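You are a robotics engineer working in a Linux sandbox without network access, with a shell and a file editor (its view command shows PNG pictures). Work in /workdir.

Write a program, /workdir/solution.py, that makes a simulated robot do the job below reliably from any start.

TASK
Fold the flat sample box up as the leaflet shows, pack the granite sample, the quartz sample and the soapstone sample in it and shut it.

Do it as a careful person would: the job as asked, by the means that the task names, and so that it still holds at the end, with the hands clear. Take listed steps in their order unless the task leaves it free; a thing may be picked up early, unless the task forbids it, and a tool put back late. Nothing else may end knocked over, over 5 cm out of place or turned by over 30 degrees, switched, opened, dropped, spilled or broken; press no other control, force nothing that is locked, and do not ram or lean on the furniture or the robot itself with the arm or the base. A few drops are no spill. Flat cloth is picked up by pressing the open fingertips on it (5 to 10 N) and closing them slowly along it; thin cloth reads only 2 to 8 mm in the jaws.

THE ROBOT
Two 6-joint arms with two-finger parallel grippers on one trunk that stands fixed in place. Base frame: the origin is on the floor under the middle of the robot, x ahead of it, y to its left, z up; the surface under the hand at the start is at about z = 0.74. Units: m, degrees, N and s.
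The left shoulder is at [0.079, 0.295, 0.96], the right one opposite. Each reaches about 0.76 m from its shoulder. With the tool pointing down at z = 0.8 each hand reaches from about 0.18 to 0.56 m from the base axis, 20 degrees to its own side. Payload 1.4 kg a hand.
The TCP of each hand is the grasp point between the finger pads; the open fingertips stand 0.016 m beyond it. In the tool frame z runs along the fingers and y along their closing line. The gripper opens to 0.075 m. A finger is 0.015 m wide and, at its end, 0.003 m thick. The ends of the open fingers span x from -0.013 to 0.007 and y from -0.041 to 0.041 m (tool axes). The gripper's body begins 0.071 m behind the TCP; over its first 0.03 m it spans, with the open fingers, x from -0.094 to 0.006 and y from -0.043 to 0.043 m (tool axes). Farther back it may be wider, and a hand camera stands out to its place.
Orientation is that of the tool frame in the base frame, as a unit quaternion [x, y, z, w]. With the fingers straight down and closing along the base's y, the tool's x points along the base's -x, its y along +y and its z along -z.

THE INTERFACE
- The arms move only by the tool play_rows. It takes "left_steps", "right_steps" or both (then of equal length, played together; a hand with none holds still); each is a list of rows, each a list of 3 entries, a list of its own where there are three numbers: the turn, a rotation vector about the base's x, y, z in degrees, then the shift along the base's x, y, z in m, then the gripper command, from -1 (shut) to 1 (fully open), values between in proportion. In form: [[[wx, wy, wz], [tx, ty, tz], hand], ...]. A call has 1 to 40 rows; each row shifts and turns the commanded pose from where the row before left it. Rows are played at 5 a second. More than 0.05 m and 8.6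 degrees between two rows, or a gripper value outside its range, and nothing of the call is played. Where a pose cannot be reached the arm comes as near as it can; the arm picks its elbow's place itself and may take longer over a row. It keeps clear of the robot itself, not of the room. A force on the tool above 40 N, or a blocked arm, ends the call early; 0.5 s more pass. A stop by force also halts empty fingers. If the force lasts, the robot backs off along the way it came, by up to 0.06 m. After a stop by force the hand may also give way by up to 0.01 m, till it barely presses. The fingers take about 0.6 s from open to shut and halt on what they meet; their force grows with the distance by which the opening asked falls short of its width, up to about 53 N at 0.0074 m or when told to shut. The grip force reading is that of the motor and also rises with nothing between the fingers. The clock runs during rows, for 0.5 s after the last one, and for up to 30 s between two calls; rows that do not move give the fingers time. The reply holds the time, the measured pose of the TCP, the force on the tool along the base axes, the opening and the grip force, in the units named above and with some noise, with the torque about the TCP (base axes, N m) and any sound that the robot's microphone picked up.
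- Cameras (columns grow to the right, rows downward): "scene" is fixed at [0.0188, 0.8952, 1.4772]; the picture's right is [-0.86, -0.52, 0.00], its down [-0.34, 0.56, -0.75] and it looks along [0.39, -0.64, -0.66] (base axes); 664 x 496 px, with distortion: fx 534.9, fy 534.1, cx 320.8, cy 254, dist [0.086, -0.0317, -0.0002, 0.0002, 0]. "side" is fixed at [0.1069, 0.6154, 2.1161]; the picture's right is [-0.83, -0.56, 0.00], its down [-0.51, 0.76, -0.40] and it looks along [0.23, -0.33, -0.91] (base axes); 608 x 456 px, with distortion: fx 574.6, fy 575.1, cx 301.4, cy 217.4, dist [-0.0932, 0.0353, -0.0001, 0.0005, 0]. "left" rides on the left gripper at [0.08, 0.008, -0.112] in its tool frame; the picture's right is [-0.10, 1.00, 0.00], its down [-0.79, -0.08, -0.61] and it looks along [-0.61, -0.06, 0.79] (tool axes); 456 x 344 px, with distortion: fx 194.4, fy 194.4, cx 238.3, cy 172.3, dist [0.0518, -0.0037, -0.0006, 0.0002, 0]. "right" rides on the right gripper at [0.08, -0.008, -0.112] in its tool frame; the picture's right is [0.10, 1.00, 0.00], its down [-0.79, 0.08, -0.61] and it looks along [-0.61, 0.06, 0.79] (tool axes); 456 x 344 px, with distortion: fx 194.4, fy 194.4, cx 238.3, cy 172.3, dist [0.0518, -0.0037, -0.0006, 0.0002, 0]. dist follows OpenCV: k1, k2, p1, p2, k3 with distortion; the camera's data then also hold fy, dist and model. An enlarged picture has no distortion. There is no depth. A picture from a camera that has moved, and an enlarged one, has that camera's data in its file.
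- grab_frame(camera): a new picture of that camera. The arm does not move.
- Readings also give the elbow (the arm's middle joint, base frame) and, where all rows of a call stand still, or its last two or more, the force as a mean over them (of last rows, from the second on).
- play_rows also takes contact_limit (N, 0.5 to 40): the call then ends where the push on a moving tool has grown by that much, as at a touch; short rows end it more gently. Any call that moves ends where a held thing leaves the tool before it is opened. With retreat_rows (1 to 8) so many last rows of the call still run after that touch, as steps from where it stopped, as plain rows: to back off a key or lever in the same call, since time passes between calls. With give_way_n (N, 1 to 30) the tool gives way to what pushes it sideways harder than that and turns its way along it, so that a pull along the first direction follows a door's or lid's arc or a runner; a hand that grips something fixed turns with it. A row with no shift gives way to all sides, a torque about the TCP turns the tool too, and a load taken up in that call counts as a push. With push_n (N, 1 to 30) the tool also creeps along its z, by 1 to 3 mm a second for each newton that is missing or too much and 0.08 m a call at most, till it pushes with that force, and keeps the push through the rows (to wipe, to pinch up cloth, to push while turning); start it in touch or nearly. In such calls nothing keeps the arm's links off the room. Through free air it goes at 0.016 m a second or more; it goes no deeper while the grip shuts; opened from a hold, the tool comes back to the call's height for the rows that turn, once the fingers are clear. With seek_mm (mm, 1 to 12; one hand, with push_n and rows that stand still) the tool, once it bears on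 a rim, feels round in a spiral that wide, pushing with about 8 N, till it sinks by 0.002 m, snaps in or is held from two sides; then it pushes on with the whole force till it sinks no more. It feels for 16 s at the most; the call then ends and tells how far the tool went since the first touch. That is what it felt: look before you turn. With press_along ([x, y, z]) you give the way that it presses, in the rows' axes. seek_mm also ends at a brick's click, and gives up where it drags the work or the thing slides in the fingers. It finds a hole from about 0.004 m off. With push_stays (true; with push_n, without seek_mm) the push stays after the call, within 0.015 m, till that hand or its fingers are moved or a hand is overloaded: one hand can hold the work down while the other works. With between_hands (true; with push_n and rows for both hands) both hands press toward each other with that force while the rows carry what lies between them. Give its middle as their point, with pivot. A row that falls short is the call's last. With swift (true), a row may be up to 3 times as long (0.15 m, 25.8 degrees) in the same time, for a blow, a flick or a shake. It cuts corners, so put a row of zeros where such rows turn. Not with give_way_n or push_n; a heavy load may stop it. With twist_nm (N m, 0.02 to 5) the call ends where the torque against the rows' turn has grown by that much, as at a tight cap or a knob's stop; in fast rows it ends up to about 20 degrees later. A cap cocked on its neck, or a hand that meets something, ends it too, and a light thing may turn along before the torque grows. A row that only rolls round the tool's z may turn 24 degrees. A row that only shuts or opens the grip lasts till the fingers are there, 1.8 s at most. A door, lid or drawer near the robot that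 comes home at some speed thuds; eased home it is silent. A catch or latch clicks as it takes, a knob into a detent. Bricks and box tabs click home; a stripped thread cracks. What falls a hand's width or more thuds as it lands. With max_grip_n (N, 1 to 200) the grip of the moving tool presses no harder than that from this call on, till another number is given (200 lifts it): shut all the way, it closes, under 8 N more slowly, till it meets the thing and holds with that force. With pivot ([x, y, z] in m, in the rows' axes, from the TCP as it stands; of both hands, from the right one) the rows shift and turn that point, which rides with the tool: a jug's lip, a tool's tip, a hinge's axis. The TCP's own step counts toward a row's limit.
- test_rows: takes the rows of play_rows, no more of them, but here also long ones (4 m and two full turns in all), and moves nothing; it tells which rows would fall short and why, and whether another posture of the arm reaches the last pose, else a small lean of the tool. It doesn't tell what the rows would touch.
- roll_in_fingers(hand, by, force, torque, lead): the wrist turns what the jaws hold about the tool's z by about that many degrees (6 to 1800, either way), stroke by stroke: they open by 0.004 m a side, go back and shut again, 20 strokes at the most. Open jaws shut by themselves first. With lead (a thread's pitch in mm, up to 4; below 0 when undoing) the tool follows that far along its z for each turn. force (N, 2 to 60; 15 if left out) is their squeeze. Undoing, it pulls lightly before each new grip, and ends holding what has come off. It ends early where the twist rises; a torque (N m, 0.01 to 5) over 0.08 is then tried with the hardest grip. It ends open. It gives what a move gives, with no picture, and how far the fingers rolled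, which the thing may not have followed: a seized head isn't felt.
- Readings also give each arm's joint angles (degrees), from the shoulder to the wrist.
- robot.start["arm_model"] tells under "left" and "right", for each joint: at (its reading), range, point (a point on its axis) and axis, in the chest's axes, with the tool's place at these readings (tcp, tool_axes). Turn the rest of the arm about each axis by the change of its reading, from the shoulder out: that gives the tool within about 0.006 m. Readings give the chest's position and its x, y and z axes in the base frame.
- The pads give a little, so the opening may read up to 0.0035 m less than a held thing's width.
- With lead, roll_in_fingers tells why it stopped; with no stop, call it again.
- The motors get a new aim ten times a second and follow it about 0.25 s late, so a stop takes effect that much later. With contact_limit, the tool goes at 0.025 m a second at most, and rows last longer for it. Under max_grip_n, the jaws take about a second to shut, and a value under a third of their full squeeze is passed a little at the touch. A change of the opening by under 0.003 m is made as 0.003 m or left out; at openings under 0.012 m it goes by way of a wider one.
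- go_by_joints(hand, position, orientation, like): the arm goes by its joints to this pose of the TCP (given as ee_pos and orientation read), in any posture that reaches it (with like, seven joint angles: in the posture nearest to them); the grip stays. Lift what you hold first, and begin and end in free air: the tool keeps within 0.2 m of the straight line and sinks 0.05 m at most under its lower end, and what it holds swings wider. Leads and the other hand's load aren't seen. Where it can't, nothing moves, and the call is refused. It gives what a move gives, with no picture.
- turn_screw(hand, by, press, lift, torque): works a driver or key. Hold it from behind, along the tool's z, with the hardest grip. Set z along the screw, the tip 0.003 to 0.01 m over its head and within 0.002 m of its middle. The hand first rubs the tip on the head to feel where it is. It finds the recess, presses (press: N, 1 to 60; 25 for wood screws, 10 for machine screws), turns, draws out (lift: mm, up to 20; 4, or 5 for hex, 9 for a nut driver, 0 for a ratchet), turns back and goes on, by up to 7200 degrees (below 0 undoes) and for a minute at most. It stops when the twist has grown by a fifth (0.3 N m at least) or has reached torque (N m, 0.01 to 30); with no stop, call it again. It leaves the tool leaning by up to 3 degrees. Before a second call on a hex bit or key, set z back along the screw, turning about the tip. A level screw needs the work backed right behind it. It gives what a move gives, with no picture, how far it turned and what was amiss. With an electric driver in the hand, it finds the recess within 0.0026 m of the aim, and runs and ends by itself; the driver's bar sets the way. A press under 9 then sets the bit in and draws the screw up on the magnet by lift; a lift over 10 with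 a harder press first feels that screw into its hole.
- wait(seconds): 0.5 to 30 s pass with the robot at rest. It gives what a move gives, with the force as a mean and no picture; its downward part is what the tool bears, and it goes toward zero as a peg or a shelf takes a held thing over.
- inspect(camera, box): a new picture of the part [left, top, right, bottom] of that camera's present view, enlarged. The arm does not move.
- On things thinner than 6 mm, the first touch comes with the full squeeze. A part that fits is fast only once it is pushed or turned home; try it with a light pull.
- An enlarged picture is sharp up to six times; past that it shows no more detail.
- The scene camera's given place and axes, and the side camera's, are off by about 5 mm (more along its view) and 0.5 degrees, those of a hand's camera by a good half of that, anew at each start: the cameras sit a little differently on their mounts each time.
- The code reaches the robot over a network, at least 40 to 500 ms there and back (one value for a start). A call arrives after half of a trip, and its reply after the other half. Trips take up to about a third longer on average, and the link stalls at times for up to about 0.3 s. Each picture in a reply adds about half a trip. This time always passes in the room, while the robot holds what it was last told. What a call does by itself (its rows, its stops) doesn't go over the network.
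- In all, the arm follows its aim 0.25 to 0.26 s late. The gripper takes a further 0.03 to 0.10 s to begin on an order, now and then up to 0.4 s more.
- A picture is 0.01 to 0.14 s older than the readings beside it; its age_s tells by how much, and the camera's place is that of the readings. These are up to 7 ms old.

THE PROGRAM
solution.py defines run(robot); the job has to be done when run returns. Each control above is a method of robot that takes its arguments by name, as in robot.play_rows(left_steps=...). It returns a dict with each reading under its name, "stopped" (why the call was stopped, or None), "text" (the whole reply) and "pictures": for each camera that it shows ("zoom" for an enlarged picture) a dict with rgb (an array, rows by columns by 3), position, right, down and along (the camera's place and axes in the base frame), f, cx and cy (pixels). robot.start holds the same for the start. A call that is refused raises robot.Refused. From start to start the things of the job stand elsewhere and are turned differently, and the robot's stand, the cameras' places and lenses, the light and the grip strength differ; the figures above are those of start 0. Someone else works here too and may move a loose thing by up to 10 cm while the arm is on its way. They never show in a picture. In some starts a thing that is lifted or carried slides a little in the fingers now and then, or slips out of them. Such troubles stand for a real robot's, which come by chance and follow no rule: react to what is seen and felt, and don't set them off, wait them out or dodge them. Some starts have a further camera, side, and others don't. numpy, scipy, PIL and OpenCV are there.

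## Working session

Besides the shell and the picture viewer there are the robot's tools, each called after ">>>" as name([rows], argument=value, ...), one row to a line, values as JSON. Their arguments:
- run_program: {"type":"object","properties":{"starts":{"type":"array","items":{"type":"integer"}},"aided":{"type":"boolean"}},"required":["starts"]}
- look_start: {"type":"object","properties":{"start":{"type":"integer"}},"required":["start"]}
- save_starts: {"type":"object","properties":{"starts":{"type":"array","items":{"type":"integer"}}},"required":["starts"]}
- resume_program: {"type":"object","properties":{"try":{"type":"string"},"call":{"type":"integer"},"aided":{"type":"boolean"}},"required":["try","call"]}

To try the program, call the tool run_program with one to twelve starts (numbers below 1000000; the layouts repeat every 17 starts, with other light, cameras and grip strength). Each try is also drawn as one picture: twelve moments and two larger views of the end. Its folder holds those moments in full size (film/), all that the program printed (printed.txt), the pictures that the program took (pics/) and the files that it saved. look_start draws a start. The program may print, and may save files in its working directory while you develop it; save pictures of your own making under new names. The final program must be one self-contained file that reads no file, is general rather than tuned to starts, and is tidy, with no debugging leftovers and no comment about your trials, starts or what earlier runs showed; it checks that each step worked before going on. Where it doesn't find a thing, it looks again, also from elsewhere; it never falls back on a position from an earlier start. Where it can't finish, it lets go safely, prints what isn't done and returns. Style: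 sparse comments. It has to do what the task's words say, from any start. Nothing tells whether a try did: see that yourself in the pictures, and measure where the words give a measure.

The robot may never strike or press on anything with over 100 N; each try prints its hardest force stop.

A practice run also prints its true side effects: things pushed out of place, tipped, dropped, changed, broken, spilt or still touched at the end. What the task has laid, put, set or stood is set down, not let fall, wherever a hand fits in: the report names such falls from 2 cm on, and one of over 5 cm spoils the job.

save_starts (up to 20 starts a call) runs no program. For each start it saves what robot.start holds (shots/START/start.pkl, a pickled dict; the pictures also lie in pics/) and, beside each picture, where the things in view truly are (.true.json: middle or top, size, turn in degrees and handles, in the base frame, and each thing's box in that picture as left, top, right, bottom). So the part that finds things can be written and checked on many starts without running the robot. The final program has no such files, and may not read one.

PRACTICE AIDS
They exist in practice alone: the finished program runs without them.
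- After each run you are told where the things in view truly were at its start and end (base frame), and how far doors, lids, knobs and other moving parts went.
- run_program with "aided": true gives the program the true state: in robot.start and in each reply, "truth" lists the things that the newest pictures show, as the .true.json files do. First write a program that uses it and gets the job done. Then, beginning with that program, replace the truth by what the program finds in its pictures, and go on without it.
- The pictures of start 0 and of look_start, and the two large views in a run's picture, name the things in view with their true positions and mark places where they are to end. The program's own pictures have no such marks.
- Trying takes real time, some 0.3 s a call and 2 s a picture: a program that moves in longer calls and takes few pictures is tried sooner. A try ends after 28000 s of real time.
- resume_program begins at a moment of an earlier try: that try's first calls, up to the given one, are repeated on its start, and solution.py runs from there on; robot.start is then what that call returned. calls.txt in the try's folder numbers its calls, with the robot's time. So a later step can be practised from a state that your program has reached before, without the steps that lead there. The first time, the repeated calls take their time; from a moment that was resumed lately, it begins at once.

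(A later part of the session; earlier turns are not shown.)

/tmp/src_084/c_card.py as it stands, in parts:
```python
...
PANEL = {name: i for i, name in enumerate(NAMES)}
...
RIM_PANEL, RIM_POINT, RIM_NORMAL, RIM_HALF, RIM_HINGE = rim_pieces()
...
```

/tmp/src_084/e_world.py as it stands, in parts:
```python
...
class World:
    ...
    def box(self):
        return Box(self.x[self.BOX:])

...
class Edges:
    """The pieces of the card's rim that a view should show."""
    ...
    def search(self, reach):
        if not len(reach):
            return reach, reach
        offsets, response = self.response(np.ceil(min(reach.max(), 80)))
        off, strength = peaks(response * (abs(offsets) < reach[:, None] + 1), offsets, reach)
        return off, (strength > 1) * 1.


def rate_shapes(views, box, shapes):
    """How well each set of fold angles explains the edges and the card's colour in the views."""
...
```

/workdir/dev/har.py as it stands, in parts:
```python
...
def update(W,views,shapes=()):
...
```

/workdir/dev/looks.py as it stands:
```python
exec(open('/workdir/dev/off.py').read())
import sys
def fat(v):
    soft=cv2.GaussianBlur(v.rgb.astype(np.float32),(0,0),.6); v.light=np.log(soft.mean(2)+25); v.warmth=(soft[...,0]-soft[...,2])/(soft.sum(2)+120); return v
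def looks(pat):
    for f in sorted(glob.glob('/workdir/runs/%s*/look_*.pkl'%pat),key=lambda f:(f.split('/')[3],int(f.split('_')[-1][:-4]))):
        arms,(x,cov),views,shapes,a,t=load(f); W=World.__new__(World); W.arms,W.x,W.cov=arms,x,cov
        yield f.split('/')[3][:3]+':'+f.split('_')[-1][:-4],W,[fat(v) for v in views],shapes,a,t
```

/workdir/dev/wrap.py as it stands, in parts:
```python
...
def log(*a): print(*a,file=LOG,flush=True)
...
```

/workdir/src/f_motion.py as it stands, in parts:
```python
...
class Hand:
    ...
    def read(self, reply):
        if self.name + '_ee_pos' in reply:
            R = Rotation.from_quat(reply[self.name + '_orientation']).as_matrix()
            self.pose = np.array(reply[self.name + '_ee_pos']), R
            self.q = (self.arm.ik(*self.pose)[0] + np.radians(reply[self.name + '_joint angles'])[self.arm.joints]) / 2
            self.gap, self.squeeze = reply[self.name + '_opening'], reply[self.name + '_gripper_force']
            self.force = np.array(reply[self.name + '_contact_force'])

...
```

>>> resume_program(try="090_start4", call=140, aided=false)

```text
start 4: the program ran to its end; ended at 288 s after 6 calls; force stops 0; side effects: sample box lid is still touched; sample box flap is still touched; picture: runs/096_start4/film.png
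truly, at the start (base frame, m): flat sample box middle [0.419, 0.265, 0.741], turned -108.0 degrees; granite sample middle [0.484, -0.012, 0.764], turned -104.0 degrees; flat sample box inside top [0.42, 0.264, 0.743], turned -108.0 degrees; quartz sample middle [0.462, -0.086, 0.764], turned -109.0 degrees; soapstone sample middle [0.441, -0.161, 0.764], turned -105.0 degrees; flat sample box right front ear middle [0.282, 0.185, 0.741], turned to -0.0 degrees (shut 90.0, open 0.0); flat sample box right side middle [0.383, 0.152, 0.741], turned to 0.0 degrees (shut 90.0, open 0.0); flat sample box front wall middle [0.32, 0.296, 0.741], turned to -0.0 degrees (shut 90.0, open 0.0); flat sample box wall top middle [0.297, 0.304, 0.741], turned to -0.0 degrees (shut 90.0, open 0.0); flat sample box inner wall middle [0.273, 0.311, 0.741], turned to -0.0 degrees (shut 90.0, open 0.0); flat sample box right back ear middle [0.48, 0.121, 0.741], turned to 0.0 degrees (shut 90.0, open 0.0); flat sample box back wall middle [0.517, 0.233, 0.741], turned to -0.0 degrees (shut 90.0, open 0.0); flat sample box left front ear middle [0.354, 0.409, 0.741], turned to -0.0 degrees (shut 90.0, open 0.0); flat sample box left side middle [0.455, 0.377, 0.741], turned to 0.0 degrees (shut 90.0, open 0.0); flat sample box right lid wing middle [0.58, 0.099, 0.741], turned to 0.0 degrees (shut 90.0, open 0.0); flat sample box left back ear middle [0.552, 0.346, 0.741], turned to 0.0 degrees (shut 90.0, open 0.0)
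truly, at the end (base frame, m): flat sample box middle [0.374, 0.357, 0.742], turned 171.0 degrees; granite sample middle [0.484, -0.012, 0.764], turned -104.0 degrees; flat sample box inside top [0.374, 0.355, 0.743], turned 171.0 degrees; quartz sample middle [0.462, -0.086, 0.764], turned -109.0 degrees; soapstone sample middle [0.441, -0.161, 0.764], turned -105.0 degrees; flat sample box lid flap middle [0.328, 0.066, 0.741], turned to 0.0 degrees (shut 90.0, open 0.0); flat sample box left front ear middle [0.495, 0.443, 0.762], turned to -14.7 degrees (shut 90.0, open 0.0); flat sample box lid middle [0.343, 0.158, 0.741], turned to 0.0 degrees (shut 90.0, open 0.0); flat sample box left lid wing middle [0.449, 0.138, 0.741], turned to 0.0 degrees (shut 90.0, open 0.0); flat sample box left side middle [0.472, 0.341, 0.763], turned to 84.8 degrees (shut 90.0, open 0.0); flat sample box front wall middle [0.391, 0.459, 0.742], turned to -0.0 degrees (shut 90.0, open 0.0); flat sample box wall top middle [0.394, 0.483, 0.742], turned to 0.0 degrees (shut 90.0, open 0.0); flat sample box inner wall middle [0.398, 0.507, 0.742], turned to 0.0 degrees (shut 90.0, open 0.0); flat sample box right lid wing middle [0.235, 0.172, 0.742], turned to 0.0 degrees (shut 90.0, open 0.0); flat sample box back wall middle [0.358, 0.255, 0.742], turned to -0.0 degrees (shut 90.0, open 0.0); stone sample board middle [0.462, -0.086, 0.747], turned -106.0 degrees
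truly, parts that move: flat sample box right front ear turns from 90 (shut) to 0 (open) degrees: -0 at the start, -0 to -0 on the way, -0 at the end; flat sample box right side turns from 90 (shut) to 0 (open) degrees: 0 at the start, 0 to 0 on the way, 0 at the end; flat sample box front wall turns from 90 (shut) to 0 (open) degrees: -0 at the start, -0 to -0 on the way, -0 at the end; flat sample box wall top turns from 90 (shut) to 0 (open) degrees: -0 at the start, -0 to -0 on the way, 0 at the end; flat sample box inner wall turns from 90 (shut) to 0 (open) degrees: -0 at the start, -0 to -0 on the way, 0 at the end; flat sample box right back ear turns from 90 (shut) to 0 (open) degrees: 0 at the start, 0 to 0 on the way, 0 at the end; flat sample box back wall turns from 90 (shut) to 0 (open) degrees: -0 at the start, -0 to -0 on the way, -0 at the end; flat sample box left front ear turns from 90 (shut) to 0 (open) degrees: -0 at the start, -14.7 to -0 on the way, -14.7 at the end
```

```bash
cd /workdir && python3 - <<'E'
import cv2,numpy as np,glob
fs=sorted(glob.glob('runs/096_start4/pics/*.png'))[-6:]; print(fs)
I=[cv2.resize(cv2.imread(f),(664,496)) for f in fs]
cv2.imwrite('/tmp/a.png',np.vstack([np.hstack([I[0],I[4]]),np.hstack([I[1],I[5]])]))
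E
```

```text
['runs/096_start4/pics/172_side.png', 'runs/096_start4/pics/173_scene.png', 'runs/096_start4/pics/174_side.png', 'runs/096_start4/pics/175_scene.png', 'runs/096_start4/pics/176_side.png', 'runs/096_start4/pics/177_scene.png']
```

View /tmp/a.png

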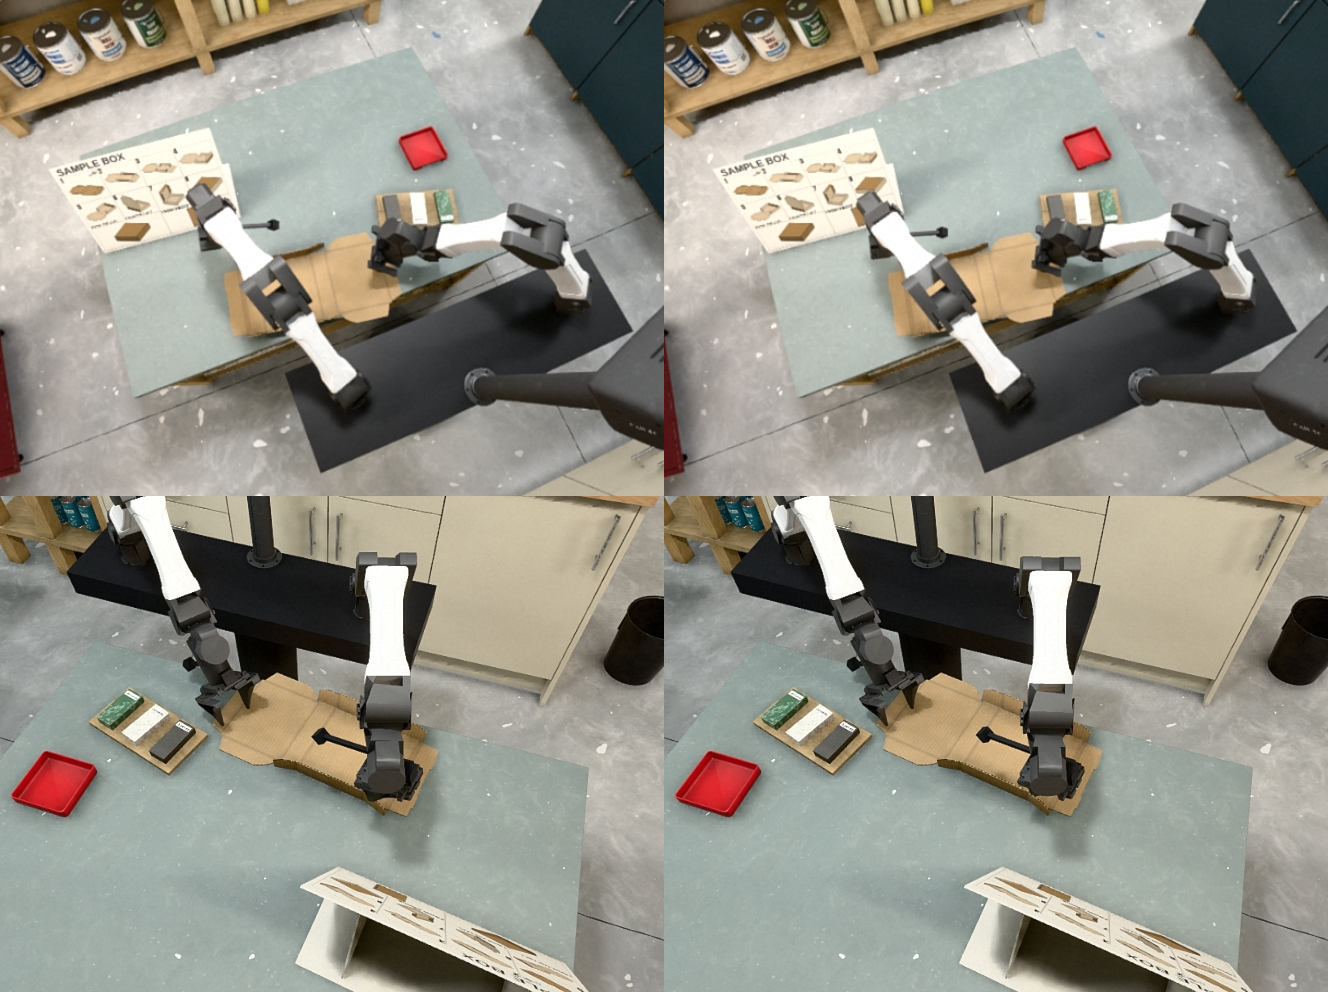

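```bash
cd /workdir && for d in runs/079* runs/084*; do echo "## $d $(grep -c relax $d/log.txt)"; grep -B1 -E "^  look #[0-9]+ (le|ri) " $d/log.txt | grep -v '^--' | sed 's/np.float64//g' | cut -c1-130; done | head -120
```

```text
## runs/079_start1 21
  look #87 lesc 0.70 [-3 -2 -0] 9/14 sc 37 37 [12] OFF right=-5
  look #89 le 0.80 [-2 -1 -0]   OFF right=-5
   relax #186 left [0.6 0.7 0.7 -1.0 0.4 -0.1]
  look #187 le 0.56 [-10 -2 1]   OFF rfe=-10
   relax #203 left [1.4 -0.2 0.9 -0.9 0.9 -0.0]
  look #204 le 0.43 [-7 -1 2]   OFF rfe=-9
   relax #214 right [0.2 1.5 -1.6 -0.3 -0.5 -0.4]
  look #215 ri 0.52 [-2 -0 -0]   OFF rfe=-9
   relax #222 left [0.5 1.8 -1.1 0.8 0.4 -0.2]
  look #223 le 0.73 [-1 -3 0]   OFF rfe=-9
  look #225 le 0.73 [-0 -3 0]   OFF rfe=-9
   relax #290 left [-0.6 0.8 -0.8 0.3 0.4 0.3]
  look #291 le 0.51 [-3 -2 0]   OFF top=7 inner=-8
   relax #394 left [0.0 1.0 -1.2 0.5 0.4 0.1]
  look #395 le 0.91 [-2 -1 0]   OFF top=-7 inner=8
  look #397 le 0.94 [-1 -2 0]   OFF top=-7 inner=8
  look #405 lesc 0.60 [-2 -2 0] 1/0 sc 45 45 [4] OFF top=-8 inner=8
  look #407 le 0.90 [-2 -2 0]   OFF top=-8 inner=8
  look #415 lesc 0.60 [-2 -2 -0] 1/0 sc 45 45 [4] OFF top=-8 inner=9
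  look #417 le 0.93 [-1 -2 -0]   OFF top=-8 inner=9
  look #425 lesc 0.60 [-2 -3 -0] 2/1 sc 46 45 [4] OFF top=-8 inner=9
  look #427 le 0.90 [-2 -2 0]   OFF top=-8 inner=9
  look #438 lesc 0.59 [-2 -2 0] 6/4 sc 41 41 [4] OFF top=-9 inner=9
  look #440 le 0.91 [-2 -2 0]   OFF top=-9 inner=9
  look #450 lesc 0.60 [-2 -2 -0] 11/10 sc 37 38 [4] OFF top=-9 inner=10
  look #452 le 0.94 [-2 -3 -0]   OFF top=-9 inner=10
  look #458 lesc 0.59 [-2 -3 -0] 42/39 sc 41 42 [32] OFF top=-9 inner=10
  look #460 le 0.55 [-1 -2 -0]   OFF top=-9 inner=10
crease right wing left (0, 0, -1) 0.76
  look #475 le 0.79 [-3 -2 -0]   OFF top=-10 inner=10
  look #477 le 0.84 [-2 -3 -0]   OFF top=-10 inner=10
  look #490 lesc 0.57 [-2 -2 0] 12/13 sc 39 39 [8] OFF top=-10 inner=11
  look #492 le 0.87 [-2 -2 0]   OFF top=-10 inner=11
  look #501 lesc 0.53 [-2 -3 -0] 40/43 sc 33 33 [36] OFF top=-10 inner=11
  look #503 le 0.38 [-2 -2 0]   OFF top=-10 inner=11
crease flap left (0.025, 0, -1) 0.93
  look #516 le 0.63 [-2 -3 0]   OFF top=-11 inner=11
  look #518 le 0.71 [-1 -3 0]   OFF top=-11 inner=11
  look #531 lesc 0.55 [-2 -2 0] 12/14 sc 33 33 [16] OFF top=-11 inner=11
  look #533 le 0.67 [-1 -2 0]   OFF top=-11 inner=11
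  look #542 lesc 0.53 [-2 -2 0] 43/39 sc 38 38 [40] OFF top=-11 inner=12
  look #544 le 0.51 [-2 -2 1]   OFF top=-11 inner=12
swing (0, -15, 1) 0.85
  look #556 le 0.51 [-1 -4 0]   OFF top=-11 inner=12
sweep (0.02, 0, 1) 1.00
  look #574 le 0.44 [-5 -2 0]   OFF top=-11 inner=12 flap=6
## runs/079_start2 5
  look #56 lesc 0.81 [-5 -1 -1] 52/47 sc 84 90 [44] OFF left=5
  look #58 le 0.51 [-5 -1 -1]   OFF left=5
  look #85 lesc 0.76 [-6 -1 -0] 13/13 sc 62 62 [12] 
  look #87 le 0.64 [-7 -2 -0]   
  look #96 lesc 0.69 [-6 -1 -0] 36/33 sc 49 50 [24] 
  look #98 le 0.46 [-7 -2 -0]   
## runs/079_start3 19
  look #119 lesc 0.61 [-1 -5 -0] 75/75 sc 62 63 [72] OFF rbe=-8
  look #121 le 0.70 [-2 -6 -0]   OFF rbe=-8
  look #185 lesc 0.49 [-4 -6 -0] 94/96 sc 12 16 [4] 
  look #188 le 0.50 [-8 -3 1]   
   relax #296 right [1.5 -1.4 -0.1 0.0 1.2 1.3]
  look #298 le 0.55 [-3 -1 -0]   OFF top=5 inner=-8 lfe=-6 rbe=8
   relax #382 left [0.3 0.4 0.5 -0.6 1.0 0.4]
  look #383 le 0.79 [-1 -4 0]   OFF top=-8 inner=8 rbe=8
  look #385 le 0.72 [-1 -4 -0]   OFF top=-8 inner=8 rbe=8
  look #396 lesc 0.56 [-2 -4 0] 10/9 sc 44 44 [4] OFF top=-9 inner=8 rbe=8
  look #398 le 0.72 [-1 -3 0]   OFF top=-9 inner=8 rbe=8
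  look #404 lesc 0.52 [-2 -4 -0] 38/35 sc 57 57 [32] OFF top=-9 inner=9 lfe=-5 rbe=8
  look #406 le 0.57 [-1 -3 0]   OFF top=-9 inner=9 lfe=-5 rbe=8
crease right wing left (0, 0, -1) 0.84
  look #419 le 0.68 [-3 -4 0]   OFF top=-9 inner=9 lfe=-5 rbe=8
  look #421 le 0.49 [-3 -5 0]   OFF top=-9 inner=9 lfe=-5 rbe=8
  look #432 lesc 0.56 [-2 -4 -0] 17/14 sc 36 37 [8] OFF top=-10 inner=9 lfe=-5 rbe=8
  look #434 le 0.50 [-1 -5 -0]   OFF top=-10 inner=9 lfe=-5 rbe=8
  look #442 lesc 0.49 [-2 -6 0] 35/37 sc 40 40 [36] OFF top=-10 inner=9 lfe=-6 rbe=7
  look #444 le 0.45 [-6 -7 1]   OFF top=-10 inner=9 lfe=-6 rbe=7
crease flap left (0.025, 0, -1) 0.93
  look #457 le 0.66 [-4 -5 1]   OFF top=-10 inner=10 lfe=-6 rbe=7
  look #459 le 0.76 [-3 -5 0]   OFF top=-10 inner=10 lfe=-6 rbe=7
  look #470 lesc 0.60 [-2 -5 0] 12/14 sc 38 38 [12] OFF top=-10 inner=10 lfe=-6 rbe=7
  look #472 le 0.77 [-2 -5 0]   OFF top=-10 inner=10 lfe=-6 rbe=7
  look #481 lesc 0.57 [-2 -5 0] 43/38 sc 50 50 [48] OFF top=-11 inner=10 flap=5 lfe=-6 rbe=7
  look #483 le 0.56 [-3 -6 1]   OFF top=-11 inner=10 lfe=-6 rbe=7
swing (0, -15, 1) 0.85
  look #495 le 0.46 [-2 -7 0]   OFF top=-11 inner=10 lfe=-6 rbe=7
   relax #512 left [-0.6 1.3 -0.1 -0.2 0.3 -1.1]
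  look #513 le 0.51 [-2 -3 -0]   OFF top=-11 inner=10 flap=11 lfe=-6
   relax #585 left [0.2 2.5 -1.7 0.9 -1.7 -0.0]
  look #586 le 0.53 [-2 -4 -0]   OFF top=-6 inner=16 lfe=-7 right=6
## runs/079_start4 19
  look #66 lesc 0.75 [-3 2 0] 69/75 sc 60 61 [68] OFF left=-6
  look #68 le 0.75 [-3 1 0]   OFF left=-5
   relax #144 left [-0.4 1.1 -2.3 4.5 -3.0 2.2]
  look #145 le 0.77 [-5 6 -1]   OFF rfe=12
   relax #159 left [0.3 0.0 1.6 -1.6 0.1 1.2]
  look #160 le 0.69 [-11 2 -1]   
  look #173 lesc 0.44 [-4 4 0] 95/-29 sc 6 9 [4] OFF left=15 lfe=123
  look #175 le 0.40 [0 5 -0]   OFF left=15 lfe=123
   relax #213 right [0.3 0.3 0.4 -2.0 -0.4 -0.6]
  look #214 ri 0.54 [-3 -0 -1]   OFF lfe=114 right=-6
  look #218 le 0.51 [-3 3 1]   OFF lfe=114 right=-6
   relax #241 left [0.8 0.7 0.3 -0.4 0.8 0.9]
  look #242 le 0.56 [-4 2 0]   OFF lfe=115 right=-5
   relax #256 left [0.0 0.0 1.0 -1.1 -0.8 -0.1]
  look #257 le 0.38 [-8 1 1]   OFF lfe=115
   relax #273 right [0.0 -0.8 2.1 -2.3 -0.8 -0.5]
  look #274 ri 0.62 [-2 5 -1]   OFF lfe=115
   relax #281 left [0.3 -0.1 1.1 -2.0 -0.4 -0.2]
  look #282 le 0.58 [-3 5 -0]   OFF lfe=115
  look #284 le 0.62 [-3 5 -0]   OFF lfe=115
## runs/084_start10 8
## runs/084_start2 3
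  look #501 lesc 0.49 [-6 -1 -0] 34/40 sc 34 42 [28] OFF rw=-7
  look #503 le 0.36 [-5 -1 -1]   OFF rw=-6
sweep (0.04, 0, -1) 0.44
  look #588 le 0.36 [-9 0 -1]   
  horn set #594 tip [2 -72 53] gap 40.3 sq 0 F [3 1 21] 
  look #597 ri 0.62 [-8 2 -1]   OFF flap=-6
## runs/084_start4 14
ears {'left front ear': -12, 'left back ear': 12, 'right front ear': 0, 'right back ear': 12} 0.88
  look #137 le 0.42 [-27 -6 0] -14/-15 sc 9 10 [-16] 
```

```bash
cd /workdir && python3 - <<'E'
import glob,re
for f in sorted(glob.glob('runs/08[4-9]*/log.txt')+glob.glob('runs/09*/log.txt')):
    L=open(f).read().split('\n')
    for i,l in enumerate(L):
        m=re.match(r'  look #(\d+) (\w+) ([\d.]+) \[(\S+) (\S+) (\S+)\]',l)
        if m and (abs(float(m[4]))>8 or abs(float(m[5]))>8 or float(m[3])<.36): print(f.split('/')[1],l[:90],'|',L[i-1][:50])
E
```

```text
084_start2   look #588 le 0.36 [-9 0 -1]    | sweep (0.04, 0, -1) 0.44
084_start4   look #137 le 0.42 [-27 -6 0] -14/-15 sc 9 10 [-16]  | ears {'left front ear': -12, 'left back ear': 12, 
084_start4   look #175 le 0.26 [-4 1 0] -9/-7 sc 6 7 [-12]  |    relax #174 left [0.4 -1.6 2.9 -3.6 0.5 0.8]
084_start4   look #220 le 0.32 [-7 2 -0] 0/1 sc 5 9 [-16] OFF left=-14 lfe=83 |    relax #219 left [0.1 -1.9 -0.7 2.9 0.7 0.8]
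084_start4   look #345 le 0.66 [-10 2 -1]   OFF lfe=88 | drag left ('right', 0, 0, 1) 2 2 [0.001 -0.005 -2.
084_start4   look #440 le 0.58 [-10 2 -0]   OFF lfe=95 | drag left ('right', 0, 0, 1) 2 2 [0.014 0.004 -4.8
084_start4   look #536 le 0.60 [-11 3 -0]   OFF lfe=96 | drag left ('right', 0, 0, 1) 2 2 [0.019 -0.001 -4.
084_start4   look #682 le 0.64 [-11 2 -1]   OFF top=-14 inner=9 lfe=96 | drag left ('right', 0, 0, 1) 2 2 [0.018 0.001 -1.5
084_start5   look #527 le 0.35 [-3 -3 -1]    |   bend right wing 11->87 #522 tip [83 207 22] gap 
084_start6   look #233 le 0.48 [-9 -5 1] -4/-5 sc 8 9 [-4] OFF rfe=80 |   look #231 lesc 0.65 [-6 -4 -0] 93/13 sc 8 15 [16
084_start6   look #274 ri 0.34 [-6 -2 0]   OFF rfe=81 | front (10, -1) ('right', 0.064, 43, 1) 0.85
084_start8   look #446 le 0.34 [0 2 0]   OFF top=31 inner=-28 right=-6 | drag left ('left', 0, 0, 1) 3 3 [0.009 -0.037 -3.2
084_start9   look #378 le 0.48 [-0 11 -0]   OFF front=10 |    landed [2.3 2.5 -3.4]
090_start4   look #141 le 0.39 [-32 -13 1] -14/-15 sc 7 8 [-16]  |    relax #140 left [0.5 -1.1 2.7 -3.5 0.8 1.3]
091_start6   look #242 le 0.50 [-12 -4 1] -4/-5 sc 9 9 [0]  |    relax #241 left [-1.4 0.2 -1.1 1.7 -1.5 -2.4]
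```

```bash
cd /workdir && cat > /tmp/e3.py <<'E'
exec(open('/workdir/dev/looks.py').read())
import time
for pat in ('079','084','091'):
  for tag,W,views,shapes,a,t in looks(pat):
    if not shapes or not any('ear' in n for n in shapes[0]): continue
    n=list(shapes[0])[0]; wall=n.split()[0]
    if len(views)<2: continue
    pr=W.box.angle[n]
    ok=W.update(views,shapes); b=W.box
    sc=rate_shapes(views,b,shapes); A=np.array([s[n] for s in shapes])
    hi,lo=sc[A>=72].max(),sc[A<60].max()
    ev=[]
    for v in views:
        e=Edges(v,b); f=e.search(2.5*e.sigma)[1][RIM_PANEL[e.index]==PANEL[n]]; ev.append('%d/%d'%(f.sum(),len(f)))
    print(tag,n,'%.2f'%W.share,'est %.0f true %.0f'%(b.angle[n],a[n]),'wall %.0f/%.0f'%(b.angle[wall],a[wall]),'hi %.1f lo %.1f'%(hi,lo),ev,'BAD' if abs(b.angle[n]-a[n])>15 else '')
E
OMP_NUM_THREADS=1 python3 /tmp/e3.py; ls -d runs/079* runs/084*
```

```text
079:156 left front ear 0.74 est 91 true 90 wall 81/80 hi 18.3 lo 11.5 ['11/12', '6/9'] 
079:170 left back ear 0.63 est 89 true 89 wall 80/78 hi 19.1 lo 11.0 ['7/11', '11/14'] 
079:184 right front ear 0.58 est 87 true 96 wall 80/76 hi 8.7 lo 10.2 ['4/13', '0/0'] 
079:198 right back ear 0.59 est 91 true 90 wall 80/79 hi 12.8 lo 9.6 ['6/11', '3/5'] 
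079:160 left front ear 0.60 est 88 true 89 wall 85/83 hi 17.6 lo 11.8 ['10/12', '6/9'] 
079:172 left back ear 0.50 est 88 true 87 wall 85/82 hi 18.8 lo 11.3 ['7/12', '10/14'] 
079:185 right front ear 0.49 est 94 true 96 wall 82/78 hi 13.3 lo 16.5 ['10/14', '0/0'] 
079:199 right back ear 0.52 est 89 true 88 wall 82/81 hi 22.5 lo 12.6 ['8/11', '11/12'] 
079:173 left front ear 0.44 est 95 true -29 wall 96/80 hi 7.5 lo 8.7 ['5/12', '0/0'] BAD
079:229 left back ear 0.56 est 10 true 5 wall 87/92 hi 7.4 lo 16.0 ['10/11', '1/1'] 
079:240 left back ear 0.52 est 90 true 91 wall 87/85 hi 12.5 lo 10.2 ['5/12', '6/12'] 
079:254 right front ear 0.50 est 94 true 94 wall 81/81 hi 19.9 lo 10.3 ['8/13', '12/15'] 
079:268 right back ear 0.66 est 85 true 87 wall 80/83 hi 22.7 lo 11.6 ['7/11', '12/14'] 
084:133 left front ear 0.64 est 88 true 87 wall 77/80 hi 18.4 lo 12.1 ['10/12', '10/15'] 
084:145 left back ear 0.63 est 88 true 88 wall 77/79 hi 5.8 lo 3.8 ['6/11', '0/0'] 
084:157 right front ear 0.61 est 94 true 96 wall 77/75 hi 16.4 lo 16.6 ['8/13', '10/15'] 
084:171 right back ear 0.67 est 91 true 89 wall 77/78 hi 9.6 lo 6.3 ['8/11', '5/9'] 
084:165 left front ear 0.58 est 87 true 89 wall 82/78 hi 12.7 lo 6.5 ['7/12', '5/7'] 
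084:180 left back ear 0.54 est 88 true 86 wall 81/81 hi 13.3 lo 7.4 ['5/11', '10/14'] 
084:195 right front ear 0.54 est -2 true 96 wall 84/81 hi 9.4 lo 14.0 ['8/12', '4/9'] BAD
084:208 right front ear 0.60 est 96 true 96 wall 84/85 hi 9.3 lo 10.1 ['8/13', '0/0'] 
084:223 right back ear 0.61 est 89 true 86 wall 84/82 hi 14.3 lo 8.8 ['7/11', '8/12'] 
084:177 left front ear 0.43 est -9 true -7 wall 66/68 hi -2.7 lo -2.9 ['0/10', '0/0', '0/0'] 
084:190 left front ear 0.44 est 86 true 2 wall 66/85 hi 3.9 lo 2.9 ['3/15', '0/0'] BAD
084:205 left back ear 0.65 est 6 true 3 wall 66/85 hi -0.0 lo 6.2 ['6/11', '1/1'] 
084:218 left back ear 0.53 est 92 true 90 wall 66/80 hi 7.0 lo 8.1 ['4/13', '5/9'] 
084:233 right front ear 0.57 est 27 true 26 wall 71/77 hi 0.9 lo 13.2 ['4/5', '8/10'] 
084:246 right front ear 0.59 est 92 true 90 wall 71/76 hi 13.7 lo 5.4 ['9/12', '6/8'] 
084:261 right back ear 0.53 est 88 true 87 wall 71/77 hi 19.9 lo 10.5 ['10/13', '13/14'] 
084:154 left front ear 0.60 est 90 true 89 wall 78/80 hi 14.9 lo 12.3 ['6/12', '12/12'] 
084:169 left back ear 0.53 est 90 true 87 wall 78/77 hi 18.5 lo 9.0 ['9/11', '12/14'] 
084:182 right front ear 0.57 est 94 true 96 wall 79/77 hi 12.7 lo 8.9 ['8/13', '5/6'] 
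084:195 right back ear 0.51 est 91 true 88 wall 79/79 hi 16.9 lo 9.2 ['7/11', '8/10'] 
084:202 left front ear 0.85 est 91 true 89 wall 75/79 hi 10.1 lo 6.0 ['10/13', '0/0'] 
084:216 left back ear 0.71 est 90 true 87 wall 75/78 hi 7.0 lo 7.6 ['5/11', '2/6'] 
084:231 right front ear 0.65 est 93 true 13 wall 80/84 hi 8.1 lo 13.5 ['6/15', '4/9'] BAD
084:246 right back ear 0.60 est 2 true 11 wall 80/84 hi 2.4 lo 17.2 ['8/11', '5/9'] 
084:257 right back ear 0.64 est 91 true 92 wall 80/81 hi 10.4 lo 8.4 ['5/11', '6/12'] 
084:137 left front ear 0.63 est 89 true 88 wall 78/79 hi 18.5 lo 10.9 ['10/12', '10/11'] 
084:152 left back ear 0.65 est 88 true 89 wall 78/81 hi 8.2 lo 7.5 ['1/11', '3/7'] 
084:167 right front ear 0.61 est 96 true 96 wall 75/76 hi 12.7 lo 14.7 ['9/13', '4/4'] 
084:182 right back ear 0.60 est 93 true 89 wall 75/78 hi 11.3 lo 6.5 ['9/11', '3/4'] 
084:135 left front ear 0.74 est 88 true 89 wall 82/77 hi 15.2 lo 6.9 ['10/12', '6/8'] 
084:150 left back ear 0.56 est 88 true 88 wall 82/78 hi 15.7 lo 8.7 ['5/11', '12/14'] 
084:162 right front ear 0.62 est 92 true 94 wall 78/76 hi 7.2 lo 5.6 ['7/13', '0/0'] 
084:175 right back ear 0.60 est 91 true 90 wall 78/78 hi 11.1 lo 6.0 ['7/11', '4/6'] 
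084:163 left front ear 0.62 est 88 true 87 wall 80/81 hi 20.0 lo 12.0 ['10/12', '11/13'] 
084:178 left back ear 0.51 est 88 true 86 wall 80/80 hi 16.5 lo 10.3 ['6/11', '10/14'] 
084:191 right front ear 0.63 est 94 true 93 wall 77/76 hi 18.5 lo 14.0 ['8/13', '9/9'] 
084:207 right back ear 0.62 est 92 true 91 wall 77/77 hi 18.2 lo 8.0 ['9/11', '9/12'] 
091:206 left front ear 0.85 est 90 true 89 wall 75/80 hi 9.8 lo 6.6 ['8/12', '0/0'] 
091:223 left back ear 0.73 est 91 true 87 wall 75/79 hi 11.8 lo 10.5 ['5/11', '6/11'] 
091:240 right front ear 0.64 est 98 true 96 wall 80/79 hi 12.2 lo 12.2 ['8/13', '5/6'] 
091:257 right back ear 0.56 est 91 true 90 wall 80/80 hi 17.4 lo 10.7 ['7/11', '10/11'] 
runs/079_start1
runs/079_start2
runs/079_start3
runs/079_start4
runs/084_start10
runs/084_start2
runs/084_start4
runs/084_start5
runs/084_start6
runs/084_start7
runs/084_start8
runs/084_start9
```

```bash
cd /workdir && python3 - <<'E'
import cv2,numpy as np,glob
fs=sorted(glob.glob('runs/096_start4/pics/*.png'))[-6:]
I=[cv2.imread(f) for f in fs]
def ov(a,b,box):
    g=lambda i:cv2.resize(cv2.cvtColor(i,cv2.COLOR_BGR2GRAY)[box[1]:box[3],box[0]:box[2]],(400,400))
    return np.dstack([g(b),g(b),g(a)])
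s=(150,140,400,390); c=(250,40,550,340)
cv2.imwrite('/tmp/a.png',np.hstack([ov(I[0],I[4],s),ov(I[1],I[5],c),ov(I[2],I[4],s),ov(I[3],I[5],c)]))
E
tail -7 runs/096_start4/calls.txt
```

```text
140 286.4 s play_rows
141 286.6 s grab_frame
142 286.9 s grab_frame
143 287.2 s grab_frame
144 287.5 s grab_frame
145 287.8 s grab_frame
146 288.1 s grab_frame
```

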